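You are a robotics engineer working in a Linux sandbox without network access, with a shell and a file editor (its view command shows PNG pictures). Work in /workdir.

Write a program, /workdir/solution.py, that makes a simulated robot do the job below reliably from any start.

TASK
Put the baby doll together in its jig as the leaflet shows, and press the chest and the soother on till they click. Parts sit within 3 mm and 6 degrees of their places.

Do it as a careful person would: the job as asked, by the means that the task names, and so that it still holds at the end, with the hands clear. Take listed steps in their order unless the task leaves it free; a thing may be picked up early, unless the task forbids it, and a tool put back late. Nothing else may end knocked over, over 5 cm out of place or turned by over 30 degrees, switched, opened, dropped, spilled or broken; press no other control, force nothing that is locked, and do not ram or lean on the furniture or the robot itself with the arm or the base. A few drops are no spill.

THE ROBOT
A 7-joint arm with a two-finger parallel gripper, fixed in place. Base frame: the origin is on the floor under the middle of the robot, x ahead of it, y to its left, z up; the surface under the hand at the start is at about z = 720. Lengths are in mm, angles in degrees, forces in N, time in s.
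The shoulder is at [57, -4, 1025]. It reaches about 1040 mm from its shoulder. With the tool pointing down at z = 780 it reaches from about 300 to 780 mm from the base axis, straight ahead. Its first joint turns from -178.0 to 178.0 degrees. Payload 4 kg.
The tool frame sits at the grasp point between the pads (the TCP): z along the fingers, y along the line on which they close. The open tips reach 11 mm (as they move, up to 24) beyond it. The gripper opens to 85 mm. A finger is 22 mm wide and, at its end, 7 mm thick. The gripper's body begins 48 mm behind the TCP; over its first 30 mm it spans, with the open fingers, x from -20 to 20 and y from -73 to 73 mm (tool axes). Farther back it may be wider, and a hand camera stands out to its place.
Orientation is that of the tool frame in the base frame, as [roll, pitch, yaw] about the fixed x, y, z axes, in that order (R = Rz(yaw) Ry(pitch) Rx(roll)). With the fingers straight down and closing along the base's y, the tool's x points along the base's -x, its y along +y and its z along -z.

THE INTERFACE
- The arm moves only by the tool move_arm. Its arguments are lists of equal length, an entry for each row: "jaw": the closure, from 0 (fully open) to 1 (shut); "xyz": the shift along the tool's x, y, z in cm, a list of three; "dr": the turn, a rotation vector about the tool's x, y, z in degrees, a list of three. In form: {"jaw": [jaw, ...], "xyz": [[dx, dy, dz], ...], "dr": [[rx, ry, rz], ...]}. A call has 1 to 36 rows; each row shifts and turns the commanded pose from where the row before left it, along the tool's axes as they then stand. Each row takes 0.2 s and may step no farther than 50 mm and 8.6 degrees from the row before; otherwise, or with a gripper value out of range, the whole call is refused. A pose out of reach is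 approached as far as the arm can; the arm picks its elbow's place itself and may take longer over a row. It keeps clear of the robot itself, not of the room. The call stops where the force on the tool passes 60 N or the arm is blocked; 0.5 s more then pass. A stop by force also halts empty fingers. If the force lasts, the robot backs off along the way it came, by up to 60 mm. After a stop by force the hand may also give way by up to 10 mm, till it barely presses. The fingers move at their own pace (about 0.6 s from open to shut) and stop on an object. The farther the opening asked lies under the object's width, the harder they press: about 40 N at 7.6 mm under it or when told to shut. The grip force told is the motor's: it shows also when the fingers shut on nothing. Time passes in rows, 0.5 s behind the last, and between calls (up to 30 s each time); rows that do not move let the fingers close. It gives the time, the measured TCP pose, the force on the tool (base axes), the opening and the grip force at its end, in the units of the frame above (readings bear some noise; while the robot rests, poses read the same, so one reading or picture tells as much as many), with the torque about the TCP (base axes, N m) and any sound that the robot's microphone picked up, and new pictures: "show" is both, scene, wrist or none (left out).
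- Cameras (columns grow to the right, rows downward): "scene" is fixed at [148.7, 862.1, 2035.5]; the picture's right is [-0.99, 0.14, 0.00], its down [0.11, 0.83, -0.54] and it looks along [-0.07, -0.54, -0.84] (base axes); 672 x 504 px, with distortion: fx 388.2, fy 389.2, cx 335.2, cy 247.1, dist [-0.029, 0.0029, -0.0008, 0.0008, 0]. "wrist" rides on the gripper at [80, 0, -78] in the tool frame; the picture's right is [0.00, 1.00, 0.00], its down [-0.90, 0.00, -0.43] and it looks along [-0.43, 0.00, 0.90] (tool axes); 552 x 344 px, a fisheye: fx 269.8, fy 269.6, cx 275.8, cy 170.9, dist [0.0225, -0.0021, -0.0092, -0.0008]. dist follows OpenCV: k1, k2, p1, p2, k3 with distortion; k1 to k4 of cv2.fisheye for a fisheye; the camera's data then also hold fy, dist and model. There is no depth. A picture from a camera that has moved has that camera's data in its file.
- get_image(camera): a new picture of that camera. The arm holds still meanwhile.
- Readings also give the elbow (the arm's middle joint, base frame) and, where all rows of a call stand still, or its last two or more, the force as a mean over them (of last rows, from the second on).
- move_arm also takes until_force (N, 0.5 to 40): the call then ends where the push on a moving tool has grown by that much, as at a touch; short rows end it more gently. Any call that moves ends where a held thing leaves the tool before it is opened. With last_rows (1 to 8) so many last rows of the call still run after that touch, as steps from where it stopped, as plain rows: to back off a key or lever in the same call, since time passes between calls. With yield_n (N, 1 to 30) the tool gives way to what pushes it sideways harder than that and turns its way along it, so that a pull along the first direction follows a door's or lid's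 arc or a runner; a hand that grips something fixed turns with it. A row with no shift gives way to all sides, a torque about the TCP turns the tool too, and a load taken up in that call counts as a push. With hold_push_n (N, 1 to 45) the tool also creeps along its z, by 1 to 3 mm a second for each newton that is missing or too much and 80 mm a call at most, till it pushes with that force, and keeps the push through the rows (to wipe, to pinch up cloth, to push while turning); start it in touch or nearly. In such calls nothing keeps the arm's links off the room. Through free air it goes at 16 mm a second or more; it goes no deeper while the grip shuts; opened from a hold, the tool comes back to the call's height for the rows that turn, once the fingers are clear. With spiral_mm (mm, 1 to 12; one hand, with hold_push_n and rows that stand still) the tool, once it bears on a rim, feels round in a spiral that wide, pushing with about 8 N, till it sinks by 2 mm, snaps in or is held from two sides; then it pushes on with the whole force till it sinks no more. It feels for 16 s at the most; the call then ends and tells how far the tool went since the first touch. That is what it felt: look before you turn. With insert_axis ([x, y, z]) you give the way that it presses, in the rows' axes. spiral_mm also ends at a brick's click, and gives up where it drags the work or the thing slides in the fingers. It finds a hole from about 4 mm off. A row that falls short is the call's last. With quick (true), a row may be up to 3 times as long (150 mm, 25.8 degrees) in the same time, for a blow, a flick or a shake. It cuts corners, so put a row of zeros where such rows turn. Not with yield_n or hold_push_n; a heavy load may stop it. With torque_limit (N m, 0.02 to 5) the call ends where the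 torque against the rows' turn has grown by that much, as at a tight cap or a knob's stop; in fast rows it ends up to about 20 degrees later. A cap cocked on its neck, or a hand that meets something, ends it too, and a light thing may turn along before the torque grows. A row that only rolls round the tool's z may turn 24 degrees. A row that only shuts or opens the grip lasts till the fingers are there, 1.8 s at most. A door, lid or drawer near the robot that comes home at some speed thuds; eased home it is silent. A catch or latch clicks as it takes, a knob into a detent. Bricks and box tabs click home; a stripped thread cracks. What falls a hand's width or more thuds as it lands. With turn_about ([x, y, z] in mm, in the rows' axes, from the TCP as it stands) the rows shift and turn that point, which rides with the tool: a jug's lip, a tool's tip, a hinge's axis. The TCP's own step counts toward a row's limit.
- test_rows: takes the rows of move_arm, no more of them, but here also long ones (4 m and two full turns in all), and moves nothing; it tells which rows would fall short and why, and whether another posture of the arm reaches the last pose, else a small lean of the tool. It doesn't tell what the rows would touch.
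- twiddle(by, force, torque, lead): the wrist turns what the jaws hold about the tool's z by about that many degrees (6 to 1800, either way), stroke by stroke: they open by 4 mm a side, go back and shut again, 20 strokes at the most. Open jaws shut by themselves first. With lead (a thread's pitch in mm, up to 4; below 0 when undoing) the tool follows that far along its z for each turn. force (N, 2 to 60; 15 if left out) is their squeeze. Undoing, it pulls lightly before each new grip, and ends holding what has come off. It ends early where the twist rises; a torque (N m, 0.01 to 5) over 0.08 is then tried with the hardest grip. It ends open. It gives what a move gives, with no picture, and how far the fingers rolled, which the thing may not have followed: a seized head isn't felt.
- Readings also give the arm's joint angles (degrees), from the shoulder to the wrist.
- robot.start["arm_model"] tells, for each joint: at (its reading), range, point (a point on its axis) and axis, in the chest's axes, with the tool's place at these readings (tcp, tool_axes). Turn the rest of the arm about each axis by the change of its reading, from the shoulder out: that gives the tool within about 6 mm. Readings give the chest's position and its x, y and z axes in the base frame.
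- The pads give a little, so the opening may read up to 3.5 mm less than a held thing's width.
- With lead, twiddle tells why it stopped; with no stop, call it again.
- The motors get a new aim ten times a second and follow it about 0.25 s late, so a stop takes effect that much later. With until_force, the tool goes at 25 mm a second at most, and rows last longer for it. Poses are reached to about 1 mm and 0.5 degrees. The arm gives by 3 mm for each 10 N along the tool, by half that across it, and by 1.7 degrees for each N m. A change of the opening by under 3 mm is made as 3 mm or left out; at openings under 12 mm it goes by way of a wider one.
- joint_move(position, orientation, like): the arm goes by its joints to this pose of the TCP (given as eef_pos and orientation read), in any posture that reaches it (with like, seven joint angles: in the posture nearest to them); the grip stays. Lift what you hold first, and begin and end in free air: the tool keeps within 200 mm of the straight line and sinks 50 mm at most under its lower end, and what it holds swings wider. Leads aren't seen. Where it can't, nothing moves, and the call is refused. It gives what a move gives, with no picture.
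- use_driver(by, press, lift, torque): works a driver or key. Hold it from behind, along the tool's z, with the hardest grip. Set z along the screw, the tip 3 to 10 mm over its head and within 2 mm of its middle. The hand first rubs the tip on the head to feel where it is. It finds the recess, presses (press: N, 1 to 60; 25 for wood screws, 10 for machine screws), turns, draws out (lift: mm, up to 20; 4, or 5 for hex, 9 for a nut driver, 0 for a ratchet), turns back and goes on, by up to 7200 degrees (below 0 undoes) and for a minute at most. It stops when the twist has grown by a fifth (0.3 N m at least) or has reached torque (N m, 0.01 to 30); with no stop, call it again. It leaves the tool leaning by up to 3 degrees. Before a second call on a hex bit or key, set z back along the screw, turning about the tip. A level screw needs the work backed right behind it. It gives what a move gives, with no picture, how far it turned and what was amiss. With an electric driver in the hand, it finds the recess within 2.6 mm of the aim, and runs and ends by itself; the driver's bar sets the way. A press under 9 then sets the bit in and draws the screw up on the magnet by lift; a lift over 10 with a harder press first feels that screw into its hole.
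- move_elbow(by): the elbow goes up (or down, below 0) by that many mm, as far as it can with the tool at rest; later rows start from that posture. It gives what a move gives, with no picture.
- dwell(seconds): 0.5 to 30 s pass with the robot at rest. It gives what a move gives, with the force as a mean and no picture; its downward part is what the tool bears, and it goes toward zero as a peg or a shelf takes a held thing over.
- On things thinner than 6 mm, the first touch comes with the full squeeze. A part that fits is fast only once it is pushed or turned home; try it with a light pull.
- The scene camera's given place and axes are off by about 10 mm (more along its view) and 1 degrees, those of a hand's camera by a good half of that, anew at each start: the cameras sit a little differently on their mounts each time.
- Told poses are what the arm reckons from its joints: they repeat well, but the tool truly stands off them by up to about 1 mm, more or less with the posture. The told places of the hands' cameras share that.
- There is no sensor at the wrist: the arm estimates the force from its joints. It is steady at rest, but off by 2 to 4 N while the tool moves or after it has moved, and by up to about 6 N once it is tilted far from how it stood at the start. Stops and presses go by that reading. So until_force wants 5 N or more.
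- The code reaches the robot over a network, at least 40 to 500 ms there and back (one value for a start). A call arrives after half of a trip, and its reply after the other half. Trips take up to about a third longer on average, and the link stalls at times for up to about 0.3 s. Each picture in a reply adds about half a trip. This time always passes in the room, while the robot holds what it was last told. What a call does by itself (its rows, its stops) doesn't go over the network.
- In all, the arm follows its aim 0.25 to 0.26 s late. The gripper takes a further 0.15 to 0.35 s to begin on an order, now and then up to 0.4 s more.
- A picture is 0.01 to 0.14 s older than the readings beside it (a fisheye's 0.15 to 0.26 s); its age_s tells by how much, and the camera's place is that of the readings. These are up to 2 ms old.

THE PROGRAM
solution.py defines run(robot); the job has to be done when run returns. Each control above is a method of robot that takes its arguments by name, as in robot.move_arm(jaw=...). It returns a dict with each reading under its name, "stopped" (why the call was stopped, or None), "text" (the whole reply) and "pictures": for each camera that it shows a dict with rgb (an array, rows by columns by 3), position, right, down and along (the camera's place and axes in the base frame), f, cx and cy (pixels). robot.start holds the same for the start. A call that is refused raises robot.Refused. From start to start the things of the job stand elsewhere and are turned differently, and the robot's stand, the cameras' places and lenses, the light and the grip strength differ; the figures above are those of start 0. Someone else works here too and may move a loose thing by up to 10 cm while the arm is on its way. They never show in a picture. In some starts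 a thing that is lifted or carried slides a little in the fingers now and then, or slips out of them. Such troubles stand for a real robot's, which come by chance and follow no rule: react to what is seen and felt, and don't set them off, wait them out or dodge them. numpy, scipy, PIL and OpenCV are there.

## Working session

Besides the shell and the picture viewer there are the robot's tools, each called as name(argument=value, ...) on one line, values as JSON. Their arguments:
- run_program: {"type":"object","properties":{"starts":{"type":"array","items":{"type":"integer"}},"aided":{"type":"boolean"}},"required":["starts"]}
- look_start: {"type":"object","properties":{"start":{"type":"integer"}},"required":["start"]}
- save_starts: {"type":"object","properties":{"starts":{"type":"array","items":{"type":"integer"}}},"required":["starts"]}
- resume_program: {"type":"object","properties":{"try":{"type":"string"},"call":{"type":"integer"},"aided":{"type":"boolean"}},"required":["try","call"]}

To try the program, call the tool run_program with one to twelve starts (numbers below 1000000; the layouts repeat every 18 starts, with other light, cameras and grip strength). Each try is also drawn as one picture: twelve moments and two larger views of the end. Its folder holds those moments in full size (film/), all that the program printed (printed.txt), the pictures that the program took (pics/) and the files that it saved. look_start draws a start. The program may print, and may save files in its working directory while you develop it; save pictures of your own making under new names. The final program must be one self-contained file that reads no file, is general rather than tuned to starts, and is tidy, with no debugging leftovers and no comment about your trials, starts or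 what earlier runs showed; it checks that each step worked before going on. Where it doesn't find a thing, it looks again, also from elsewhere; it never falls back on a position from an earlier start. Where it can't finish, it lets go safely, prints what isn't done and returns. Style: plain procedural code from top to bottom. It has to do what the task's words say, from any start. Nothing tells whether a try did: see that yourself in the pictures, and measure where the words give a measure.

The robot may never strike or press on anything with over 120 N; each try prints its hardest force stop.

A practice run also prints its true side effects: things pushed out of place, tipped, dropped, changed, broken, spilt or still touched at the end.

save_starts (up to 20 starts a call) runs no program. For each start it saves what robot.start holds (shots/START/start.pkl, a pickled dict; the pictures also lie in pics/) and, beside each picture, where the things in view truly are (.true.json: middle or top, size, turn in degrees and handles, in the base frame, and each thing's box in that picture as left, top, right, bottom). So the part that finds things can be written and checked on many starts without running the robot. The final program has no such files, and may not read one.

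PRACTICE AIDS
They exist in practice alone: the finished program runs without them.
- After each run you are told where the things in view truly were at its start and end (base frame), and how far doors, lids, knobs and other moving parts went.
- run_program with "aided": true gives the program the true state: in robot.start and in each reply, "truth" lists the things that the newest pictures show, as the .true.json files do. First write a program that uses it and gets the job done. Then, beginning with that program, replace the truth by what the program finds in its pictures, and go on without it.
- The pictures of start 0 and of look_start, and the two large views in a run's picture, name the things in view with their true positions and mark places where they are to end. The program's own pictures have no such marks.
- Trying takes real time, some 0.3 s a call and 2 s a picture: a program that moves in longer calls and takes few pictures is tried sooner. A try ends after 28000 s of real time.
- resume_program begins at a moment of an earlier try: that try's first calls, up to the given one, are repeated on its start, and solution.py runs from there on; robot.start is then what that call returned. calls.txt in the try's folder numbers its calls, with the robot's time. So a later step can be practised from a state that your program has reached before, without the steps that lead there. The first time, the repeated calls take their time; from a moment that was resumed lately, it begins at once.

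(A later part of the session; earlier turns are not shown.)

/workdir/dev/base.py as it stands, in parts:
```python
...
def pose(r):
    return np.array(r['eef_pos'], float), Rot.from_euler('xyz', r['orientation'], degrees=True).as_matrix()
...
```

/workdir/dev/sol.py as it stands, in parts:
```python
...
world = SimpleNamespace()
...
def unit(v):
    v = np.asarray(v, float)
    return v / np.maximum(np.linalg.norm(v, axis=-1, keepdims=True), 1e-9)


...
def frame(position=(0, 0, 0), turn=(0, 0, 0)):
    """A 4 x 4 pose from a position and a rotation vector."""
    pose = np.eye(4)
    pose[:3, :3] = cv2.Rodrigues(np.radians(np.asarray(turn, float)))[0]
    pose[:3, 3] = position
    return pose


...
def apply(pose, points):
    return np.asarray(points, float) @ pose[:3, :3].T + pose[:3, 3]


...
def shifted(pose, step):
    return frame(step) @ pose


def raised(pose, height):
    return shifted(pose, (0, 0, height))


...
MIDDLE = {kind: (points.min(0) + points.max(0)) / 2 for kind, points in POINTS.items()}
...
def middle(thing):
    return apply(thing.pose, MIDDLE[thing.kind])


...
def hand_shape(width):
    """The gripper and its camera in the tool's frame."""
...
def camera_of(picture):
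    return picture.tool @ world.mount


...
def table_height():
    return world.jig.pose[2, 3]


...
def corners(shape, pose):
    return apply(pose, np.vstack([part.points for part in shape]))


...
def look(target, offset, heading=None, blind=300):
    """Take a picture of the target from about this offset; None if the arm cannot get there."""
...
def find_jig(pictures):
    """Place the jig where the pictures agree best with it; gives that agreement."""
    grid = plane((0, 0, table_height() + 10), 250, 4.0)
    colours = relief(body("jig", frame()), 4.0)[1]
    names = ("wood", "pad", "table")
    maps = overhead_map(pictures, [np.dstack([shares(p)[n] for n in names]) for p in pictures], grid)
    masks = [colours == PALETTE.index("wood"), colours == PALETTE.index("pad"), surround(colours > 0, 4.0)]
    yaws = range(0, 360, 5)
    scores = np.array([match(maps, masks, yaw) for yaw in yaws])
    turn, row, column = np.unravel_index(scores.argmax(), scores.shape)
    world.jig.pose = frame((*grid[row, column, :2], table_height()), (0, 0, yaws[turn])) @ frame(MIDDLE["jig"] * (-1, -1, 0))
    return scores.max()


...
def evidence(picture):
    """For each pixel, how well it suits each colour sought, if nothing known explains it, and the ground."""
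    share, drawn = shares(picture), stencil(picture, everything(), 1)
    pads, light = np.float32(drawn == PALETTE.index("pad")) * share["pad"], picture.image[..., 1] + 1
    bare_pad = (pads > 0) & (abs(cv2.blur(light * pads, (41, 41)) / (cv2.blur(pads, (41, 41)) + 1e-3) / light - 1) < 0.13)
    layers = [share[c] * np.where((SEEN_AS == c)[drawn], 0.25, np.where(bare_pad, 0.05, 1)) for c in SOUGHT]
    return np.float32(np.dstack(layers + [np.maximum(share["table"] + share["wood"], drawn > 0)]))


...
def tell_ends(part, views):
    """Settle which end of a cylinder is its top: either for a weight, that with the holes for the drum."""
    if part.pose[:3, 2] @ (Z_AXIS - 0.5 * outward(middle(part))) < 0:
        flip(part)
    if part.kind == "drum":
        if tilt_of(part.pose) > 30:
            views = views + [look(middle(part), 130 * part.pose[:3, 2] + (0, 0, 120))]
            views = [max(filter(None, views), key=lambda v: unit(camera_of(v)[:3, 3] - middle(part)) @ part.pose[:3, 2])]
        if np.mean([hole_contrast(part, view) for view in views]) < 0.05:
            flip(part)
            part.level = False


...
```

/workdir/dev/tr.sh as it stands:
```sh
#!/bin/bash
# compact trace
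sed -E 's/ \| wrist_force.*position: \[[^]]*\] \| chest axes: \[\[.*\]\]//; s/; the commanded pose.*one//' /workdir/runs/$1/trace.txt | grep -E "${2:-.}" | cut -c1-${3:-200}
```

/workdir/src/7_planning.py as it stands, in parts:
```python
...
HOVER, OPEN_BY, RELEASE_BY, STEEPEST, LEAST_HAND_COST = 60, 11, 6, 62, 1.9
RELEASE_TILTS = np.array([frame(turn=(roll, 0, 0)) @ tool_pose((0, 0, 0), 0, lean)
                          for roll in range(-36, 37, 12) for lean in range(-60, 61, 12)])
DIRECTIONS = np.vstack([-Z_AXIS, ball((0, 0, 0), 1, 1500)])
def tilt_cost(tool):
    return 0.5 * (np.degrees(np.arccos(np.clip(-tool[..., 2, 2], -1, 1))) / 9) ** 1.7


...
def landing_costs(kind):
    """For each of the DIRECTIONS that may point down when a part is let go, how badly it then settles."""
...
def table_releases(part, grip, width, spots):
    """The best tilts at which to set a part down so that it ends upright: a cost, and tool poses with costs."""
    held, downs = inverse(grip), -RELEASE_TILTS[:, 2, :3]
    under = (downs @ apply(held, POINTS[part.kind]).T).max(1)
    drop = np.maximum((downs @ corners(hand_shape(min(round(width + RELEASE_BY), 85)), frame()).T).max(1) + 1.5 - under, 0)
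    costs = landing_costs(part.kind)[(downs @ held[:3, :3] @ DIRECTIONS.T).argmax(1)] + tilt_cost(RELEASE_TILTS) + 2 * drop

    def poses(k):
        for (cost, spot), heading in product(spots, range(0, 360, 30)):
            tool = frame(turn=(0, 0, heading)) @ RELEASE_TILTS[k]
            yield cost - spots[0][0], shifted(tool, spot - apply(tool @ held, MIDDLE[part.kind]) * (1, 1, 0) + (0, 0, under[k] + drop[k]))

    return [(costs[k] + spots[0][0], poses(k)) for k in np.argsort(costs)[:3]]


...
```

```bash
cd /workdir; python3 - <<'E'
def sub(f,a,b):
    s=open(f).read(); assert s.count(a)==1,(f,a,s.count(a)); open(f,'w').write(s.replace(a,b))
sub('src/5_looking.py','''    world.jig.pose = frame((*grid[row, column, :2], table_height()), (0, 0, yaws[turn])) @ frame(MIDDLE["jig"] * (-1, -1, 0))
''','''    centre = frame((*grid[row, column, :2], table_height()), (0, 0, yaws[turn]))
    world.jig.pose = centre @ frame(MIDDLE["jig"] * (-1, -1, 0))
''')
sub('src/6_finding.py','''    bare_pad = (pads > 0) & (abs(cv2.blur(light * pads, (41, 41)) / (cv2.blur(pads, (41, 41)) + 1e-3) / light - 1) < 0.13)
''','''    pad_light = cv2.blur(light * pads, (41, 41)) / (cv2.blur(pads, (41, 41)) + 1e-3)
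    bare_pad = (pads > 0) & (abs(pad_light / light - 1) < 0.13)
''')
sub('src/6_finding.py','''            views = views + [look(middle(part), 130 * part.pose[:3, 2] + (0, 0, 120))]
            views = [max(filter(None, views), key=lambda v: unit(camera_of(v)[:3, 3] - middle(part)) @ part.pose[:3, 2])]
''','''            centre, axis = middle(part), part.pose[:3, 2]
            views = filter(None, views + [look(centre, 130 * axis + (0, 0, 120))])
            views = [max(views, key=lambda view: unit(camera_of(view)[:3, 3] - centre) @ axis)]
''')
sub('src/7_planning.py','''    drop = np.maximum((downs @ corners(hand_shape(min(round(width + RELEASE_BY), 85)), frame()).T).max(1) + 1.5 - under, 0)
    costs = landing_costs(part.kind)[(downs @ held[:3, :3] @ DIRECTIONS.T).argmax(1)] + tilt_cost(RELEASE_TILTS) + 2 * drop
''','''    hand = corners(hand_shape(min(round(width + RELEASE_BY), 85)), frame())
    drop = np.maximum((downs @ hand.T).max(1) + 1.5 - under, 0)
    landings = landing_costs(part.kind)[(downs @ held[:3, :3] @ DIRECTIONS.T).argmax(1)]
    costs = landings + tilt_cost(RELEASE_TILTS) + 2 * drop
''')
sub('src/7_planning.py','''            yield cost - spots[0][0], shifted(tool, spot - apply(tool @ held, MIDDLE[part.kind]) * (1, 1, 0) + (0, 0, under[k] + drop[k]))
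''','''            over_spot = shifted(tool, spot - apply(tool @ held, MIDDLE[part.kind]) * (1, 1, 0))
            yield cost - spots[0][0], raised(over_spot, under[k] + drop[k])
''')
E
awk 'length>120{print FILENAME": "FNR": "length}' src/*.py; dev/build.sh dev/rec.py dev/trace.py; python3 -m pyflakes dev/sol.py 2>&1 | head; cat dev/sm.sh; cd dev; timeout 300 python3 t5.py 2>&1 | tail -15
```

```text
2006 solution.py
python3.13: No module named pyflakes
#!/bin/bash
# summary of runs: sm.sh 015
for d in /workdir/runs/$1_start*; do echo "== $(basename $d) $(tail -2 $d/printed.txt | cut -c1-90 | tr '\n' ' ')"; awk '
/ lower \[/{n++}
/INSERT/{printf "%s%s:%d%s ", substr($4,1,1), ($4=="left"||$4=="right")?substr($5,1,1):"", n, ($0~/False/)?"F":""; n=0}
/PLAN.* aside/{printf "S(%s)%s ", $4, ($0~/None/)?"None":""; n=-1}
/PICK/{n=0}
/PICK.*False/{printf "pickF "}
/left the tool/{printf "SLIP "}
/FORGET/{printf "forget(%s,%s) ", $4, $NF}
/SETDOWN/{printf "SETDOWN "}
/REVIEWED/{printf "REV "}
/ DROP /{printf "\n   DROP(%s) ", $4}
/DRAG/{printf "DRAG "}
/failed/{printf "%sF ", $3}
/PUSH False/{printf "pushF "}
/SEARCH (130|240)/{printf "s%s ", ($0~/True True/)?"":"F"}
/FAILED/{printf "FAILED "}
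END{print ""}' $d/trace.txt; done
Traceback (most recent call last):
  File "/workdir/dev/t5.py", line 20, in <module>
    for n in RUNS[int(sys.argv[1])::2]:
                      ~~~~~~~~^^^
IndexError: list index out of range
```

run_program(starts=[100,101,102,103,104,105,106,107,108,109,110,111], aided=false)

```text
start 100: the program ran to its end; ended at 753 s after 373 calls; force stops 0; side effects: none; picture: runs/019_start100/film.png
truly, at the start (base frame, mm): doll back middle [488.0, 346.0, 732.0], turned -21.0 degrees; right doll leg middle [458.0, -126.0, 736.0], turned 49.0 degrees; right doll arm middle [535.0, 125.0, 729.0], turned -161.0 degrees; left doll leg middle [626.0, -235.0, 736.0], turned -101.0 degrees; left doll arm middle [713.0, 267.0, 729.0], turned 143.0 degrees; doll head middle [603.0, 273.0, 750.0], turned 70.0 degrees; steel weight middle [535.0, 11.0, 733.0], turned 21.0 degrees; voice drum middle [723.0, -59.0, 738.0], turned -8.0 degrees; doll chest middle [833.0, 297.0, 728.0], turned 90.0 degrees; soother middle [584.0, -5.0, 734.0], turned 99.0 degrees
truly, at the end (base frame, mm): doll back middle [658.0, 43.0, 745.0], turned -89.0 degrees; right doll leg middle [640.0, -33.0, 752.0], turned -90.0 degrees; right doll arm middle [610.0, 78.0, 748.0], turned -89.0 degrees; left doll leg middle [678.0, -32.0, 752.0], turned -90.0 degrees; left doll arm middle [706.0, 80.0, 748.0], turned -91.0 degrees; doll head middle [658.0, 110.0, 756.0], turned -90.0 degrees; doll chest middle [658.0, 43.0, 760.0], turned -90.0 degrees; soother middle [658.0, 98.0, 786.0], turned 99.0 degrees; leaflet middle [931.0, -16.0, 853.0], turned -91.0 degrees; parts holder middle [738.0, -195.0, 726.0], turned -90.0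 degrees; headboard middle [648.0, -345.0, 773.0], turned -90.0 degrees; footboard middle [648.0, -395.0, 773.0], turned -90.0 degrees
The doll is together; the chest and the soother have clicked.
cpu 57 sim 753.0 pics 104

start 101: the program ran to its end; ended at 1381 s after 593 calls; force stops 0; side effects: none; picture: runs/019_start101/film.png
truly, at the start (base frame, mm): doll back middle [414.0, 201.0, 732.0], turned -121.0 degrees; right doll leg middle [449.0, -68.0, 736.0], turned -30.0 degrees; right doll arm middle [512.0, 37.0, 729.0], turned 171.0 degrees; left doll leg middle [619.0, -183.0, 736.0], turned -108.0 degrees; left doll arm middle [769.0, 154.0, 729.0], turned -21.0 degrees; doll head middle [562.0, 372.0, 750.0], turned -117.0 degrees; steel weight middle [841.0, -171.0, 733.0], turned -139.0 degrees; voice drum middle [687.0, -78.0, 733.0], turned 3.0 degrees; doll chest middle [656.0, 278.0, 728.0], turned 95.0 degrees
truly, at the end (base frame, mm): doll back middle [658.0, 93.0, 745.0], turned -90.0 degrees; right doll leg middle [638.0, 18.0, 752.0], turned -91.0 degrees; right doll arm middle [610.0, 129.0, 748.0], turned -89.0 degrees; left doll leg middle [677.0, 18.0, 752.0], turned -91.0 degrees; left doll arm middle [705.0, 129.0, 748.0], turned -89.0 degrees; doll head middle [658.0, 160.0, 756.0], turned -90.0 degrees; doll chest middle [658.0, 93.0, 760.0], turned -90.0 degrees; soother middle [658.0, 149.0, 786.0], turned -84.0 degrees; leaflet middle [927.0, 159.0, 853.0], turned -90.0 degrees; parts holder middle [739.0, -144.0, 726.0], turned -91.0 degrees
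The doll is together; the chest and the soother have clicked.
cpu 90 sim 1380.9 pics 209

start 102: the program ran to its end; ended at 934 s after 461 calls; force stops 0; side effects: none; picture: runs/019_start102/film.png
truly, at the start (base frame, mm): doll back middle [496.0, 416.0, 732.0], turned -33.0 degrees; right doll leg middle [432.0, 10.0, 736.0], turned -43.0 degrees; right doll arm middle [743.0, 326.0, 729.0], turned -61.0 degrees; left doll leg middle [582.0, -64.0, 736.0], turned -107.0 degrees; left doll arm middle [518.0, 305.0, 729.0], turned 61.0 degrees; doll head middle [556.0, 102.0, 750.0], turned 83.0 degrees; steel weight middle [535.0, 174.0, 733.0], turned 10.0 degrees; steel weight middle [668.0, -30.0, 733.0], turned -93.0 degrees; voice drum middle [637.0, 203.0, 739.0], turned 74.0 degrees; doll chest middle [798.0, 481.0, 728.0], turned 138.0 degrees
truly, at the end (base frame, mm): doll back middle [658.0, 143.0, 745.0], turned -91.0 degrees; right doll leg middle [638.0, 68.0, 752.0], turned -90.0 degrees; right doll arm middle [610.0, 179.0, 748.0], turned -89.0 degrees; left doll leg middle [677.0, 68.0, 752.0], turned -91.0 degrees; left doll arm middle [707.0, 179.0, 748.0], turned -92.0 degrees; doll head middle [659.0, 211.0, 756.0], turned -90.0 degrees; doll chest middle [658.0, 143.0, 760.0], turned -91.0 degrees; soother middle [659.0, 199.0, 786.0], turned 146.0 degrees; leaflet middle [919.0, 170.0, 853.0], turned -92.0 degrees; parts holder middle [738.0, -95.0, 726.0], turned -90.0 degrees
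The doll is together; the chest and the soother have clicked.
cpu 79 sim 933.5 pics 141

start 103: the program ran to its end; ended at 965 s after 431 calls; force stops 0; side effects: none; picture: runs/019_start103/film.png
truly, at the start (base frame, mm): doll back middle [873.0, 245.0, 732.0], turned -176.0 degrees; right doll leg middle [485.0, -160.0, 736.0], turned 102.0 degrees; right doll arm middle [443.0, 139.0, 729.0], turned -35.0 degrees; left doll leg middle [607.0, -281.0, 736.0], turned -124.0 degrees; left doll arm middle [574.0, 234.0, 729.0], turned 118.0 degrees; doll head middle [534.0, -2.0, 750.0], turned -31.0 degrees; steel weight middle [587.0, -200.0, 733.0], turned 107.0 degrees; steel weight middle [637.0, -367.0, 733.0], turned 118.0 degrees; voice drum middle [579.0, -102.0, 738.0], turned 22.0 degrees; doll chest middle [685.0, 160.0, 728.0], turned 64.0 degrees; parts holder middle [738.0, -295.0, 726.0], turned -90.0 degrees; headboard middle [648.0, -445.0, 773.0], turned -90.0 degrees; footboard middle [648.0, -495.0, 773.0], turned -90.0 degrees; leaflet middle [912.0, -62.0, 853.0], turned -95.0 degrees
truly, at the end (base frame, mm): doll back middle [658.0, -57.0, 745.0], turned -91.0 degrees; right doll leg middle [638.0, -132.0, 752.0], turned -90.0 degrees; right doll arm middle [611.0, -21.0, 748.0], turned -89.0 degrees; left doll leg middle [678.0, -132.0, 752.0], turned -90.0 degrees; left doll arm middle [707.0, -21.0, 748.0], turned -91.0 degrees; doll head middle [660.0, 11.0, 756.0], turned -91.0 degrees; doll chest middle [658.0, -57.0, 760.0], turned -91.0 degrees; soother middle [659.0, 0.0, 786.0], turned -118.0 degrees; leaflet middle [912.0, -62.0, 853.0], turned -95.0 degrees; parts holder middle [738.0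, -295.0, 726.0], turned -90.0 degrees; headboard middle [648.0, -445.0, 773.0], turned -90.0 degrees; footboard middle [648.0, -495.0, 773.0], turned -90.0 degrees
The doll is together; the chest and the soother have clicked.
cpu 64 sim 964.9 pics 118

start 104: the program ran to its end; ended at 898 s after 423 calls; force stops 0; side effects: none; picture: runs/019_start104/film.png
truly, at the start (base frame, mm): doll back middle [561.0, 430.0, 732.0], turned 79.0 degrees; right doll leg middle [580.0, -75.0, 736.0], turned 121.0 degrees; right doll arm middle [511.0, 152.0, 729.0], turned -125.0 degrees; left doll leg middle [699.0, -31.0, 736.0], turned -98.0 degrees; left doll arm middle [562.0, 304.0, 729.0], turned -38.0 degrees; doll head middle [659.0, 385.0, 750.0], turned 96.0 degrees; steel weight middle [852.0, -138.0, 728.0], turned 90.0 degrees; steel weight middle [530.0, 64.0, 733.0], turned -148.0 degrees; voice drum middle [757.0, -75.0, 733.0], turned -126.0 degrees; doll chest middle [869.0, 434.0, 728.0], turned -100.0 degrees; headboard middle [698.0, -195.0, 773.0], turned -90.0 degrees; parts holder middle [794.0, -56.0, 726.0], turned -87.0 degrees; footboard middle [698.0, -245.0, 773.0], turned -90.0 degrees; spindle middle [668.0, -295.0, 767.0], turned -90.0 degrees; peg holder middle [698.0, -266.0, 728.0], turned -90.0 degrees; spindle middle [728.0, -295.0, 767.0], turned -90.0 degrees
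truly, at the end (base frame, mm): doll back middle [708.0, 192.0, 745.0], turned -90.0 degrees; right doll leg middle [688.0, 118.0, 752.0], turned -90.0 degrees; right doll arm middle [660.0, 229.0, 748.0], turned -89.0 degrees; left doll leg middle [727.0, 118.0, 752.0], turned -90.0 degrees; left doll arm middle [755.0, 229.0, 748.0], turned -90.0 degrees; doll head middle [707.0, 260.0, 756.0], turned -90.0 degrees; doll chest middle [708.0, 192.0, 760.0], turned -90.0 degrees; soother middle [708.0, 248.0, 786.0], turned 27.0 degrees; leaflet middle [972.0, 88.0, 853.0], turned -93.0 degrees; parts holder middle [794.0, -56.0, 726.0], turned -87.0 degrees; headboard middle [696.0, -196.0, 773.0], turned -90.0 degrees; footboard middle [697.0, -246.0, 773.0], turned -90.0 degrees
The doll is together; the chest and the soother have clicked.
cpu 74 sim 897.5 pics 116

start 105: the program ran to its end; ended at 1603 s after 676 calls; force stops 0; side effects: none; picture: runs/019_start105/film.png
truly, at the start (base frame, mm): doll back middle [743.0, 327.0, 732.0], turned -134.0 degrees; right doll leg middle [759.0, 12.0, 736.0], turned -78.0 degrees; right doll arm middle [492.0, 319.0, 729.0], turned 114.0 degrees; left doll leg middle [610.0, -196.0, 736.0], turned -60.0 degrees; left doll arm middle [445.0, -11.0, 729.0], turned 165.0 degrees; doll head middle [583.0, 353.0, 750.0], turned 77.0 degrees; steel weight middle [640.0, 23.0, 745.0], turned 26.0 degrees; steel weight middle [705.0, -109.0, 733.0], turned 103.0 degrees; voice drum middle [521.0, -243.0, 733.0], turned 91.0 degrees; doll chest middle [483.0, 162.0, 728.0], turned 58.0 degrees; soother middle [516.0, -69.0, 728.0], turned -91.0 degrees; headboard middle [648.0, -345.0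, 773.0], turned -90.0 degrees; footboard middle [648.0, -395.0, 773.0], turned -90.0 degrees; spindle middle [618.0, -445.0, 767.0], turned -90.0 degrees; peg holder middle [648.0, -416.0, 728.0], turned -90.0 degrees; spindle middle [678.0, -445.0, 767.0], turned -90.0 degrees
truly, at the end (base frame, mm): doll back middle [658.0, 43.0, 745.0], turned -90.0 degrees; right doll leg middle [639.0, -32.0, 752.0], turned -90.0 degrees; right doll arm middle [611.0, 79.0, 748.0], turned -88.0 degrees; left doll leg middle [678.0, -32.0, 752.0], turned -91.0 degrees; left doll arm middle [705.0, 80.0, 748.0], turned -89.0 degrees; doll head middle [658.0, 111.0, 756.0], turned -91.0 degrees; doll chest middle [658.0, 43.0, 760.0], turned -89.0 degrees; soother middle [658.0, 99.0, 786.0], turned -95.0 degrees; leaflet middle [909.0, 29.0, 853.0], turned -90.0 degrees; parts holder middle [747.0, -185.0, 726.0], turned -84.0 degrees
The doll is together; the chest and the soother have clicked.
cpu 116 sim 1602.7 pics 219

start 106: the program ran to its end; ended at 1026 s after 460 calls; force stops 0; side effects: none; picture: runs/019_start106/film.png
truly, at the start (base frame, mm): doll back middle [436.0, 303.0, 732.0], turned 138.0 degrees; right doll leg middle [474.0, 164.0, 736.0], turned 151.0 degrees; right doll arm middle [483.0, 436.0, 729.0], turned -176.0 degrees; left doll leg middle [582.0, -120.0, 736.0], turned -78.0 degrees; left doll arm middle [674.0, 367.0, 729.0], turned -89.0 degrees; doll head middle [581.0, 337.0, 750.0], turned -119.0 degrees; steel weight middle [640.0, 210.0, 739.0], turned 50.0 degrees; steel weight middle [554.0, -36.0, 733.0], turned -148.0 degrees; voice drum middle [802.0, -189.0, 733.0], turned 123.0 degrees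; doll chest middle [675.0, 457.0, 728.0], turned 156.0 degrees; soother middle [598.0, -42.0, 728.0], turned 106.0 degrees; headboard middle [648.0, -245.0, 773.0], turned -90.0 degrees; footboard middle [648.0, -295.0, 773.0], turned -90.0 degrees; spindle middle [618.0, -345.0, 767.0], turned -90.0 degrees; spindle middle [618.0, -391.0, 767.0], turned -90.0 degrees; peg holder middle [648.0, -316.0, 728.0], turned -90.0 degrees
truly, at the end (base frame, mm): doll back middle [658.0, 142.0, 745.0], turned -91.0 degrees; right doll leg middle [639.0, 68.0, 752.0], turned -90.0 degrees; right doll arm middle [611.0, 179.0, 748.0], turned -89.0 degrees; left doll leg middle [678.0, 67.0, 752.0], turned -90.0 degrees; left doll arm middle [706.0, 179.0, 748.0], turned -91.0 degrees; doll head middle [659.0, 209.0, 756.0], turned -91.0 degrees; doll chest middle [658.0, 142.0, 760.0], turned -91.0 degrees; soother middle [659.0, 198.0, 786.0], turned 105.0 degrees; leaflet middle [903.0, 171.0, 853.0], turned -88.0 degrees; parts holder middle [738.0, -95.0, 726.0], turned -90.0 degrees
The doll is together; the chest and the soother have clicked.
cpu 71 sim 1026.0 pics 137

start 107: the program ran to its end; ended at 860 s after 416 calls; force stops 0; side effects: none; picture: runs/019_start107/film.png
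truly, at the start (base frame, mm): doll back middle [741.0, -160.0, 732.0], turned 131.0 degrees; right doll leg middle [429.0, -238.0, 736.0], turned -41.0 degrees; right doll arm middle [910.0, -215.0, 729.0], turned 127.0 degrees; left doll leg middle [383.0, -509.0, 736.0], turned -165.0 degrees; left doll arm middle [762.0, -304.0, 729.0], turned -69.0 degrees; doll head middle [670.0, 16.0, 750.0], turned 104.0 degrees; steel weight middle [305.0, -399.0, 733.0], turned 60.0 degrees; steel weight middle [646.0, -323.0, 745.0], turned 168.0 degrees; voice drum middle [429.0, -332.0, 733.0], turned 76.0 degrees; doll chest middle [607.0, -87.0, 728.0], turned -176.0 degrees; soother middle [372.0, -367.0, 728.0], turned 28.0 degrees; headboard middle [320.0, -596.0, 773.0], turned -135.0 degrees; footboard middle [285.0, -631.0, 773.0], turned -135.0 degrees; parts holder middle [490.0, -554.0, 726.0], turned -135.0 degrees; spindle middle [228.0, -646.0, 767.0], turned -135.0 degrees; peg holder middle [270.0, -646.0, 728.0], turned -135.0 degrees
truly, at the end (base frame, mm): doll back middle [602.0, -329.0, 745.0], turned -136.0 degrees; right doll leg middle [535.0, -368.0, 752.0], turned -135.0 degrees; right doll arm middle [594.0, -270.0, 748.0], turned -134.0 degrees; left doll leg middle [562.0, -395.0, 752.0], turned -136.0 degrees; left doll arm middle [662.0, -337.0, 748.0], turned -134.0 degrees; doll head middle [651.0, -281.0, 756.0], turned -135.0 degrees; doll chest middle [602.0, -329.0, 760.0], turned -136.0 degrees; soother middle [643.0, -289.0, 786.0], turned 42.0 degrees; leaflet middle [808.0, -503.0, 853.0], turned -133.0 degrees; parts holder middle [490.0, -554.0, 726.0], turned -135.0 degrees
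The doll is together; the chest and the soother have clicked.
cpu 63 sim 859.6 pics 118

start 108: the program ran to its end; ended at 765 s after 364 calls; force stops 0; side effects: none; picture: runs/019_start108/film.png
truly, at the start (base frame, mm): doll back middle [642.0, 245.0, 732.0], turned -168.0 degrees; right doll leg middle [518.0, -218.0, 736.0], turned -106.0 degrees; right doll arm middle [487.0, 140.0, 729.0], turned 92.0 degrees; left doll leg middle [620.0, -237.0, 736.0], turned -77.0 degrees; left doll arm middle [752.0, 213.0, 729.0], turned 17.0 degrees; doll head middle [510.0, 47.0, 750.0], turned -9.0 degrees; steel weight middle [702.0, -102.0, 733.0], turned -128.0 degrees; steel weight middle [548.0, -29.0, 733.0], turned 104.0 degrees; voice drum middle [629.0, -115.0, 733.0], turned -13.0 degrees; doll chest middle [749.0, 323.0, 728.0], turned 7.0 degrees; soother middle [764.0, 48.0, 728.0], turned -167.0 degrees
truly, at the end (base frame, mm): doll back middle [658.0, 43.0, 745.0], turned -90.0 degrees; right doll leg middle [638.0, -31.0, 752.0], turned -90.0 degrees; right doll arm middle [610.0, 79.0, 748.0], turned -89.0 degrees; left doll leg middle [677.0, -31.0, 752.0], turned -90.0 degrees; left doll arm middle [706.0, 80.0, 748.0], turned -91.0 degrees; doll head middle [658.0, 111.0, 756.0], turned -89.0 degrees; doll chest middle [658.0, 43.0, 760.0], turned -90.0 degrees; soother middle [658.0, 100.0, 786.0], turned 133.0 degrees; leaflet middle [919.0, 68.0, 853.0], turned -91.0 degrees; parts holder middle [738.0, -195.0, 726.0], turned -90.0 degrees; headboard middle [648.0, -345.0, 773.0], turned -90.0 degrees; footboard middle [648.0, -395.0, 773.0], turned -90.0 degrees
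The doll is together; the chest and the soother have clicked.
cpu 63 sim 765.2 pics 104

start 109: the program ran to its end; ended at 994 s after 434 calls; force stops 0; side effects: none; picture: runs/019_start109/film.png
truly, at the start (base frame, mm): doll back middle [586.0, 180.0, 732.0], turned -108.0 degrees; right doll leg middle [494.0, -153.0, 736.0], turned 61.0 degrees; right doll arm middle [764.0, 152.0, 729.0], turned -171.0 degrees; left doll leg middle [607.0, -259.0, 736.0], turned -105.0 degrees; left doll arm middle [686.0, 181.0, 729.0], turned 98.0 degrees; doll head middle [559.0, 40.0, 750.0], turned 11.0 degrees; steel weight middle [753.0, -30.0, 733.0], turned 37.0 degrees; steel weight middle [550.0, -227.0, 733.0], turned -158.0 degrees; voice drum middle [715.0, -144.0, 738.0], turned -58.0 degrees; doll chest middle [620.0, 305.0, 728.0], turned 65.0 degrees; soother middle [686.0, -24.0, 734.0], turned 151.0 degrees
truly, at the end (base frame, mm): doll back middle [658.0, -57.0, 745.0], turned -91.0 degrees; right doll leg middle [638.0, -132.0, 752.0], turned -90.0 degrees; right doll arm middle [611.0, -20.0, 748.0], turned -89.0 degrees; left doll leg middle [677.0, -132.0, 752.0], turned -90.0 degrees; left doll arm middle [706.0, -21.0, 748.0], turned -90.0 degrees; doll head middle [660.0, 11.0, 756.0], turned -91.0 degrees; doll chest middle [658.0, -57.0, 760.0], turned -91.0 degrees; soother middle [660.0, -1.0, 786.0], turned 166.0 degrees; leaflet middle [917.0, -46.0, 853.0], turned -89.0 degrees; parts holder middle [738.0, -295.0, 726.0], turned -90.0 degrees; headboard middle [648.0, -445.0, 773.0], turned -90.0 degrees; footboard middle [648.0, -495.0, 773.0], turned -90.0 degrees
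The doll is together; the chest and the soother have clicked.
cpu 70 sim 993.9 pics 135

start 110: the program ran to its end; ended at 900 s after 422 calls; force stops 0; side effects: none; picture: runs/019_start110/film.png
truly, at the start (base frame, mm): doll back middle [516.0, 255.0, 732.0], turned 81.0 degrees; right doll leg middle [468.0, 149.0, 736.0], turned 80.0 degrees; right doll arm middle [395.0, 335.0, 729.0], turned -59.0 degrees; left doll leg middle [572.0, -17.0, 736.0], turned -92.0 degrees; left doll arm middle [629.0, 431.0, 729.0], turned -80.0 degrees; doll head middle [818.0, 429.0, 750.0], turned -46.0 degrees; steel weight middle [831.0, -122.0, 733.0], turned -79.0 degrees; steel weight middle [699.0, -51.0, 733.0], turned -15.0 degrees; voice drum middle [471.0, -15.0, 733.0], turned -107.0 degrees; doll chest middle [719.0, 481.0, 728.0], turned 80.0 degrees; soother middle [600.0, 101.0, 734.0], turned -135.0 degrees; headboard middle [648.0, -195.0, 773.0], turned -90.0 degrees; footboard middle [648.0, -245.0, 773.0], turned -90.0 degrees; spindle middle [618.0, -295.0, 767.0], turned -90.0 degrees; peg holder middle [648.0, -266.0, 728.0], turned -90.0 degrees; spindle middle [678.0, -295.0, 767.0], turned -90.0 degrees
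truly, at the end (base frame, mm): doll back middle [659.0, 193.0, 745.0], turned -90.0 degrees; right doll leg middle [639.0, 118.0, 752.0], turned -90.0 degrees; right doll arm middle [611.0, 229.0, 748.0], turned -88.0 degrees; left doll leg middle [677.0, 118.0, 751.0], turned -91.0 degrees; left doll arm middle [706.0, 229.0, 748.0], turned -90.0 degrees; doll head middle [659.0, 260.0, 756.0], turned -90.0 degrees; doll chest middle [659.0, 193.0, 760.0], turned -90.0 degrees; soother middle [659.0, 248.0, 786.0], turned -134.0 degrees; leaflet middle [916.0, 122.0, 853.0], turned -85.0 degrees; parts holder middle [738.0, -45.0, 726.0], turned -90.0 degrees; headboard middle [648.0, -195.0, 773.0], turned -90.0 degrees; footboard middle [648.0, -245.0, 773.0], turned -90.0 degrees
The doll is together; the chest and the soother have clicked.
cpu 62 sim 900.4 pics 125

start 111: the program ran to its end; ended at 1005 s after 445 calls; force stops 0; side effects: none; picture: runs/019_start111/film.png
truly, at the start (base frame, mm): doll back middle [599.0, 335.0, 732.0], turned 69.0 degrees; right doll leg middle [498.0, -146.0, 736.0], turned -70.0 degrees; right doll arm middle [636.0, 234.0, 729.0], turned 100.0 degrees; left doll leg middle [638.0, -220.0, 736.0], turned -86.0 degrees; left doll arm middle [731.0, 285.0, 729.0], turned 106.0 degrees; doll head middle [465.0, 146.0, 750.0], turned -159.0 degrees; steel weight middle [823.0, -225.0, 733.0], turned -76.0 degrees; steel weight middle [692.0, -111.0, 733.0], turned 174.0 degrees; voice drum middle [765.0, -37.0, 733.0], turned 78.0 degrees; doll chest middle [523.0, 20.0, 728.0], turned 1.0 degrees; soother middle [731.0, -88.0, 728.0], turned -172.0 degrees
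truly, at the end (base frame, mm): doll back middle [658.0, 43.0, 745.0], turned -91.0 degrees; right doll leg middle [639.0, -32.0, 752.0], turned -90.0 degrees; right doll arm middle [611.0, 79.0, 748.0], turned -89.0 degrees; left doll leg middle [678.0, -32.0, 752.0], turned -90.0 degrees; left doll arm middle [706.0, 80.0, 748.0], turned -90.0 degrees; doll head middle [659.0, 110.0, 756.0], turned -90.0 degrees; doll chest middle [659.0, 43.0, 760.0], turned -91.0 degrees; soother middle [659.0, 99.0, 786.0], turned 174.0 degrees; leaflet middle [910.0, 67.0, 853.0], turned -90.0 degrees; parts holder middle [738.0, -195.0, 726.0], turned -90.0 degrees; headboard middle [648.0, -345.0, 773.0], turned -90.0 degrees; footboard middle [648.0, -395.0, 773.0], turned -90.0 degrees
The doll is together; the chest and the soother have clicked.
cpu 70 sim 1005.0 pics 142
```

```bash
cd /workdir; dev/sm.sh 019; grep -h "STOP" runs/019_*/trace.txt | grep -v snap | cut -c1-170 | head -30
```

```text
== 019_start100 The doll is together; the chest and the soother have clicked. cpu 57 sim 753.0 pics 104 
b:2 w:1 w:1 d:1 rl:1 ll:1 ra:1 la:1 h:1 S(chest) c:1 s:1 
== 019_start101 The doll is together; the chest and the soother have clicked. cpu 90 sim 1380.9 pics 209 
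b:1 w:1 pickF s s REV w:1 s S(drum) pickF s REV s S(drum) pickF s REV s S(drum) pickF s REV s S(drum) d:1 rl:1 ll:1 ra:1 la:1 h:1 c:1 s:1 
== 019_start102 The doll is together; the chest and the soother have clicked. cpu 79 sim 933.5 pics 141 
s S(drum) b:1 w:1 pickF s REV w:1 d:1 rl:1 ll:1 s ra:1 la:1 h:1 S(chest) c:1 s:1 
== 019_start103 The doll is together; the chest and the soother have clicked. cpu 64 sim 964.9 pics 118 
S(back) b:1 w:1 w:1 s S(drum) d:2 rl:1 ll:1 S(head) ra:1 S(left) la:1 h:1 c:1 s:1 
== 019_start104 The doll is together; the chest and the soother have clicked. cpu 74 sim 897.5 pics 116 
S(soother) b:1 w:1 s S(weight) s w:2 d:1 rl:1 ll:1 ra:1 la:1 h:1 S(chest)None forget(chest,draw_nearer) DRAG s c:1 s:3 
== 019_start105 The doll is together; the chest and the soother have clicked. cpu 116 sim 1602.7 pics 219 
s S(weight) SLIP CARRYF forget(weight,transfer) s REV b:1 w:2 SLIP CARRYF forget(weight,transfer) sF forget(weight,examine) s sF forget(weight,examine) sF s REV s S(weight)None S(head) s S(weight) s w:3 d:1 rl:1 ll:1 SLIP CARRYF forget(right,transfer) s REV S(right) ra:1 SLIP CARRYF forget(left,transfer) s REV la:1 h:1 c:1 s:4F s:1 
== 019_start106 The doll is together; the chest and the soother have clicked. cpu 71 sim 1026.0 pics 137 
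b:2 pickF s s REV w:1 s S(weight) w:1 d:3 rl:1 ll:1 ra:1 la:1 h:1 S(chest) c:1 s:1 
== 019_start107 The doll is together; the chest and the soother have clicked. cpu 63 sim 859.6 pics 118 
s S(weight) b:1 w:1 s s w:4 d:1 rl:1 ll:1 S(right) ra:1 la:1 h:1 c:1 s:1 
== 019_start108 The doll is together; the chest and the soother have clicked. cpu 63 sim 765.2 pics 104 
b:1 w:1 w:1 d:1 rl:1 ll:1 ra:1 S(left) la:1 h:1 c:1 s:1 
== 019_start109 The doll is together; the chest and the soother have clicked. cpu 70 sim 993.9 pics 135 
s S(soother) SLIP CARRYF forget(back,transfer) s REV b:1 w:1 w:1 d:1 rl:1 ll:1 ra:1 la:1 h:1 c:1 s:1 
== 019_start110 The doll is together; the chest and the soother have clicked. cpu 62 sim 900.4 pics 125 
b:1 w:1 w:1 d:1 S(soother) rl:1 ll:1 ra:1 pickF s REV la:1 S(head) h:1 c:1 s:1 
== 019_start111 The doll is together; the chest and the soother have clicked. cpu 70 sim 1005.0 pics 142 
b:1 w:1 SLIP CARRYF forget(weight,transfer) s REV w:1 d:1 rl:1 ll:1 SLIP CARRYF forget(right,transfer) s REV s ra:1 la:1 h:1 c:1 s:1 
[123 p18]   send g STOP stopped in row 15: the held thing left the tool; the command [] at [601.0, 190.0, 772.0] F [0.2, -0.4, 0.3] w 1.6
[401 p60]   send g STOP stopped in row 10: the held thing left the tool; the command [] at [637.0, 61.0, 815.0] F [0.2, 1.1, -0.5] w 1.6
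[1050 p147]   send g STOP stopped in row 13: the held thing left the tool; the command [] at [526.0, 240.0, 795.0] F [-1.1, -0.4, -1.1] w 4.0
[1247 p174]   send g STOP stopped in row 9: the held thing left the tool; the commande [] at [511.0, 15.0, 769.0] F [-1.1, -0.2, 1.1] w 3.6
[184 p23]   send g STOP stopped in row 11: the held thing left the tool; the command [] at [613.0, 90.0, 813.0] F [0.6, -0.9, -1.5] w 44.1
[550 p78]   send pick_up STOP stopped in row 13: the force on the tool changed by as much  [] at [628.0, 415.0, 752.0] F [2.7, -0.9, 2.1] w 29.2
[234 p31]   send g STOP stopped in row 9: the held thing left the tool; the commande [] at [672.0, -46.0, 798.0] F [-0.7, -0.8, -0.9] w 2.8
[617 p87]   send g STOP stopped in row 14: the held thing left the tool; the command [] at [623.0, 177.0, 765.0] F [-1.2, 0.9, 0.8] w 5.2
```

```bash
cd /workdir; dev/tr.sh 019_start101 . 190 | awk '/DONE weight/{n++} n>=2' | awk '/DONE drum/{exit} 1' | head -70; echo =====; dev/tr.sh 019_start105 "PLAN|PICK|EXAM|SEARCH|send|INSERT|FORGET" 170 | awk '/DONE drum/{exit} 1' | head -75
```

```text
[410 p62] DONE weight
[418 p64]   fit set_level back 2 sc 0.90 mv [0.1, -0.2, -0.0] [-0.0, 0.0, 0.1] 
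[426 p66]   fit refit drum 2 sc 0.95 mv [-0.1, 0.3, 0.4] [0.4, 0.0, 0.8] 
[432 p67] SEARCH 130 True True 2s drum True t90 
[432 p67]   fit refit drum 3 sc 0.95 mv [-0.0, 0.0, -0.0] [-0.1, -0.0, -0.1] 
[437 p68]   ends 90 [-0.04, 0.09, -0.02]
[437 p68] EXAM drum True  at [687.0, -78.0, 733.0] tilt 90
[437 p68] PLAN drum aside 1.0s cost 31 pick [688.0, -99.0, 746.0] h94 t42 grip [13.5, 0.0, 33.8] place [520.0, -167.0, 754.0] h90 t48 parttilt 0
[445 p69]   fit still_there drum 1 sc 0.90 mv [-0.2, 0.0, 0.0] [0.0, -0.0, 0.0] 
[451 p69] PICK drum False w 36.5 f 0.0
[467 p72] SEARCH 130 True True 2s drum True t90 
[467 p72]   fit refit drum 3 sc 0.95 mv [0.0, 0.0, -0.0] [0.0, 0.0, 0.1] 
[472 p73]   ends 90 [-0.03, 0.08, -0.02]
[472 p73] EXAM drum True  at [687.0, -79.0, 733.0] tilt 90
[480 p75]   fit refit right leg 2 sc 0.97 mv [-0.0, -0.1, -0.3] [-0.1, 0.2, -0.2] 
[480 p75]   fit set_level right leg 2 sc 0.97 mv [-0.0, 0.0, -0.0] [0.0, 0.0, -0.0] 
[480 p75] EXAM right leg True level at [449.0, -68.0, 735.0] tilt 0
[492 p77]   fit refit left leg 2 sc 0.93 mv [-0.0, 0.1, 0.1] [-0.1, -0.5, 0.1] 
[492 p77]   fit set_level left leg 2 sc 0.94 mv [0.0, -0.0, 0.0] [-0.0, -0.0, -0.0] 
[492 p77] EXAM left leg True level at [619.0, -184.0, 735.0] tilt 0
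[500 p79]   fit refit right arm 2 sc 0.93 mv [0.1, 0.0, 0.3] [-0.4, -0.2, -0.1] 
[500 p79]   fit set_level right arm 2 sc 0.91 mv [-0.0, -0.0, 0.0] [0.0, 0.0, -0.0] 
[500 p79] EXAM right arm True level at [512.0, 36.0, 729.0] tilt 0
[508 p81]   fit refit left arm 2 sc 0.95 mv [-0.0, -0.0, 0.0] [-0.6, 0.6, 0.1] 
[508 p81]   fit set_level left arm 2 sc 0.95 mv [-0.0, -0.0, -0.0] [-0.0, 0.0, -0.0] 
[508 p81] EXAM left arm True level at [769.0, 153.0, 729.0] tilt 0
[520 p83]   fit refit head 2 sc 0.94 mv [-0.3, -0.1, -0.0] [-0.2, 0.1, 0.1] 
[520 p83]   fit set_level head 2 sc 0.93 mv [0.0, 0.0, -0.0] [-0.0, 0.0, -0.0] 
[520 p83] EXAM head True level at [562.0, 372.0, 749.0] tilt 0
[528 p85]   fit refit chest 2 sc 0.86 mv [0.1, -0.0, 0.1] [-0.5, -0.7, 0.0] 
[528 p85]   fit set_level chest 2 sc 0.86 mv [-0.0, -0.0, 0.0] [-0.0, -0.0, -0.0] 
[528 p85] EXAM chest True level at [656.0, 278.0, 729.0] tilt 0
[538 p87]   fit refit soother 2 sc 0.99 mv [-0.2, -0.1, -0.1] [0.1, -0.9, 0.0] 
[538 p87]   fit set_level soother 2 sc 0.99 mv [-0.0, -0.0, -0.0] [0.0, -0.0, -0.0] 
[538 p87] EXAM soother True level at [877.0, -114.0, 728.0] tilt 0
[548 p89]   fit set_level back 2 sc 0.89 mv [0.1, -0.0, -0.0] [-0.0, 0.0, 0.0] 
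[548 p89] REVIEWED drum
[557 p91]   fit refit drum 2 sc 0.95 mv [-0.0, 0.2, -0.1] [-0.3, -0.0, 0.0] 
[563 p92] SEARCH 130 True True 2s drum True t91 
[563 p92]   fit refit drum 3 sc 0.97 mv [-0.0, 0.0, 0.0] [-0.1, -0.0, 0.1] 
[568 p93]   ends 89 [-0.04, 0.08, -0.02]
[568 p93] EXAM drum True  at [687.0, -78.0, 733.0] tilt 89
[568 p93] PLAN drum aside 2.8s cost 37 pick [688.0, -100.0, 748.0] h-87 t17 grip [14.2, -0.0, 35.0] place [520.0, -171.0, 760.0] h-90 t60 parttilt 12
[582 p94]   fit still_there drum 1 sc 0.96 mv [0.2, -0.7, -0.0] [-0.0, 0.0, 0.0] 
[589 p94] PICK drum False w 37.1 f 0.1
[601 p97] SEARCH 130 True True 2s drum True t92 
[601 p97]   fit refit drum 3 sc 0.99 mv [0.0, -0.0, 0.0] [0.1, 0.0, -0.0] 
[612 p98]   ends 88 [-0.03, 0.1, -0.03]
[612 p98] EXAM drum True  at [687.0, -79.0, 733.0] tilt 88
[620 p100]   fit refit right leg 2 sc 0.96 mv [0.2, 0.0, 0.3] [-0.0, -0.3, 0.2] 
[620 p100]   fit set_level right leg 2 sc 0.96 mv [0.0, -0.0, 0.0] [-0.0, -0.0, -0.0] 
[620 p100] EXAM right leg True level at [449.0, -68.0, 735.0] tilt 0
[631 p102]   fit refit left leg 2 sc 0.93 mv [-0.2, 0.0, -0.3] [-0.1, -0.4, 0.0] 
[631 p102]   fit set_level left leg 2 sc 0.93 mv [0.0, -0.0, -0.0] [-0.0, -0.0, -0.0] 
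[631 p102] EXAM left leg True level at [618.0, -184.0, 735.0] tilt 0
[639 p104]   fit refit right arm 2 sc 0.95 mv [-0.2, 0.2, -0.0] [-0.3, 0.2, 0.0] 
[639 p104]   fit set_level right arm 2 sc 0.95 mv [-0.0, -0.0, -0.0] [-0.0, 0.0, -0.0] 
[639 p104] EXAM right arm True level at [512.0, 36.0, 729.0] tilt 0
[649 p106]   fit refit left arm 2 sc 0.96 mv [-0.1, 0.2, -0.4] [-0.9, 0.5, -0.0] 
[649 p106]   fit set_level left arm 2 sc 0.95 mv [-0.0, 0.0, -0.0] [-0.0, 0.0, 0.1] 
[649 p106] EXAM left arm True level at [769.0, 154.0, 729.0] tilt 0
[660 p108]   fit refit head 2 sc 0.95 mv [-0.0, 0.0, -0.1] [0.2, 0.3, 0.0] 
[660 p108]   fit set_level head 2 sc 0.95 mv [0.0, -0.0, -0.0] [0.0, 0.0, 0.0] 
[660 p108] EXAM head True level at [562.0, 372.0, 749.0] tilt 0
[668 p110]   fit refit chest 2 sc 0.87 mv [0.1, 0.1, -0.1] [-0.4, -0.7, -0.0] 
[668 p110]   fit set_level chest 2 sc 0.87 mv [-0.0, 0.0, -0.0] [-0.0, -0.0, -0.0] 
[668 p110] EXAM chest True level at [656.0, 278.0, 729.0] tilt 0
[679 p112]   fit refit soother 2 sc 0.97 mv [0.1, 0.0, -0.1] [-0.3, -1.0, 0.0] 
[679 p112]   fit set_level soother 2 sc 0.97 mv [-0.0, 0.0, -0.0] [-0.0, -0.0, 0.0] 
[679 p112] EXAM soother True level at [877.0, -114.0, 728.0] tilt 0
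=====
[63 p12] SEARCH 480 False True 14s
[87 p14] EXAM back True level at [743.0, 327.0, 732.0] tilt 0
[101 p17] SEARCH 130 True True 2s weight True t0 
[101 p17] EXAM weight True  at [640.0, 23.0, 745.0] tilt 0
[101 p17] PLAN weight aside 1.0s cost 9 pick [640.0, 23.0, 768.0] h0 t0 grip [0.0, 0.0, 36.1] place [590.0, 230.0, 756.0] h0 t0 parttilt 0
[119 p18] PICK weight True w 16.1 f 39.0
[123 p18]   send g STOP stopped in row 15: the held thing left the tool; the command [] at [601.0, 190.0, 772.0] F [0.2, -0.4, 0.3] w 1.6
[126 p18] FORGET weight transfer
[141 p21] SEARCH 130 True True 2s weight True t0 
[151 p23] EXAM weight True level at [610.0, 145.0, 738.0] tilt 0
[160 p25] EXAM weight True level at [705.0, -109.0, 733.0] tilt 0
[168 p27] EXAM drum True level at [521.0, -243.0, 733.0] tilt 0
[180 p29] EXAM right leg True level at [759.0, 12.0, 735.0] tilt 0
[189 p31] EXAM left leg True level at [610.0, -196.0, 735.0] tilt 0
[203 p33] EXAM right arm True level at [492.0, 319.0, 729.0] tilt 0
[212 p35] EXAM left arm True level at [445.0, -10.0, 729.0] tilt 0
[221 p37] EXAM head True level at [583.0, 353.0, 749.0] tilt 0
[230 p39] EXAM chest True level at [483.0, 163.0, 728.0] tilt 0
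[239 p41] EXAM soother True level at [517.0, -69.0, 728.0] tilt 0
[251 p43] EXAM back True level at [743.0, 327.0, 732.0] tilt 0
[251 p43] PLAN back doll 0.4s cost 9 pick [740.0, 323.0, 750.0] h46 t12 grip [4.7, -0.0, 29.5] place [658.0, 38.0, 762.0] h90 t12 parttilt 0
[265 p44] PICK back True w 58.0 f 38.3
[281 p45] INSERT back True [-0.11, -0.07, -0.39] ray [0.1, -0.44, -0.89]
[294 p47] EXAM back True  OFF [0.1, 0.0, -0.1] [0.1, -0.4, -0.0]
[310 p51] EXAM weight True level at [705.0, -109.0, 733.0] tilt 0
[310 p51] PLAN weight doll 4.7s cost 8 pick [705.0, -109.0, 765.0] h90 t0 grip [0.0, 0.0, 45.1] place [669.0, 27.0, 781.0] h60 t0 parttilt 0
[328 p52] PICK weight True w 15.6 f 38.6
[347 p53] INSERT weight True [0.61, 0.73, 1.79] ray [-0.19, -0.52, -0.83]
[360 p55] EXAM weight True  OFF [-0.2, 0.7, 0.6] [-0.3, -0.1, 150.1]
[376 p59] EXAM weight True level at [610.0, 145.0, 738.0] tilt 0
[376 p59] PLAN weight doll 6.2s cost 11 pick [610.0, 145.0, 767.0] h-15 t0 grip [0.0, 0.0, 41.6] place [647.0, 28.0, 778.0] h-30 t0 parttilt 0
[398 p60] PICK weight True w 16.1 f 38.5
[401 p60]   send g STOP stopped in row 10: the held thing left the tool; the command [] at [637.0, 61.0, 815.0] F [0.2, 1.1, -0.5] w 1.6
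[405 p60] FORGET weight transfer
[420 p63] SEARCH 130 True False 2s weight False t0 
[420 p63] FORGET weight examine
[437 p66] SEARCH 240 True True 5s weight True t92 
[456 p69] SEARCH 130 True False 2s weight False t90 
[456 p69] FORGET weight examine
[472 p72] SEARCH 240 True False 5s weight False t90 
[500 p78] SEARCH 480 False False 2s weight False t90 
[500 p78] SEARCH 480 True True 8s weight True t76 
[525 p81] SEARCH 130 True True 2s weight True t91 
[525 p81] EXAM weight True  at [611.0, 310.0, 727.0] tilt 88
[536 p83] EXAM drum True level at [521.0, -243.0, 733.0] tilt 0
[546 p85] EXAM right leg True level at [759.0, 12.0, 735.0] tilt 0
[555 p87] EXAM left leg True level at [610.0, -196.0, 735.0] tilt 0
[569 p89] EXAM right arm True level at [492.0, 319.0, 729.0] tilt 0
[578 p91] EXAM left arm True level at [445.0, -10.0, 729.0] tilt 0
[588 p93] EXAM head True level at [583.0, 353.0, 749.0] tilt 0
[597 p95] EXAM chest True level at [483.0, 163.0, 728.0] tilt 0
[606 p97] EXAM soother True level at [517.0, -69.0, 728.0] tilt 0
[629 p102] SEARCH 130 True True 2s weight True t92 
[629 p102] EXAM weight True  at [611.0, 309.0, 727.0] tilt 87
[629 p102] PLAN weight aside 0.1s None
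[640 p104] EXAM head True level at [583.0, 353.0, 749.0] tilt 0
[640 p104] PLAN head aside 1.5s cost 14 pick [581.0, 345.0, 756.0] h-103 t0 grip [-45.0, -0.0, 36.2] place [590.0, 222.0, 756.0] h-90 t0 parttilt 0
[661 p105] PICK head True w 58.3 f 39.2
[686 p107] EXAM head True level at [590.0, 230.0, 749.0] tilt 0
[699 p110] SEARCH 130 True True 2s weight True t92 
[699 p110] EXAM weight True  at [611.0, 310.0, 726.0] tilt 88
[699 p110] PLAN weight aside 0.6s cost 58 pick [609.0, 309.0, 749.0] h-168 t4 grip [22.4, -0.0, 16.4] place [582.0, 333.0, 747.0] h37 t61 parttilt 27
[722 p111] PICK weight True w 15.6 f 39.2
[768 p114] SEARCH 130 True True 1s weight True t0 
[768 p114] EXAM weight True level at [595.0, 336.0, 733.0] tilt 0
[768 p114] PLAN weight doll 4.5s cost 12 pick [590.0, 339.0, 762.0] h150 t0 grip [5.0, 0.0, 41.6] place [643.0, 30.0, 778.0] h150 t0 parttilt 0
[786 p115] PICK weight True w 16.1 f 38.2
[813 p116] INSERT weight True [0.07, 0.7, 1.59] ray [0.56, -0.21, -0.8]
[827 p118] EXAM weight True  OFF [-0.1, -0.1, -0.2] [-0.1, -0.1, -119.9]
[844 p122] EXAM drum True level at [521.0, -243.0, 733.0] tilt 0
[844 p122] PLAN drum doll 4.7s cost 15 pick [521.0, -243.0, 765.0] h90 t0 grip [0.0, 0.0, 44.7] place [658.0, 55.0, 781.0] h91 t0 parttilt 0
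[862 p123] PICK drum True w 25.9 f 38.4
[878 p124] INSERT drum True [0.43, -0.09, 0.1] ray [0.1, -0.55, -0.83]
[891 p126] EXAM drum True  OFF [0.0, 0.8, 0.2] [1.3, 1.7, -180.0]
[910 p130] EXAM right leg True level at [759.0, 12.0, 735.0] tilt 0
```

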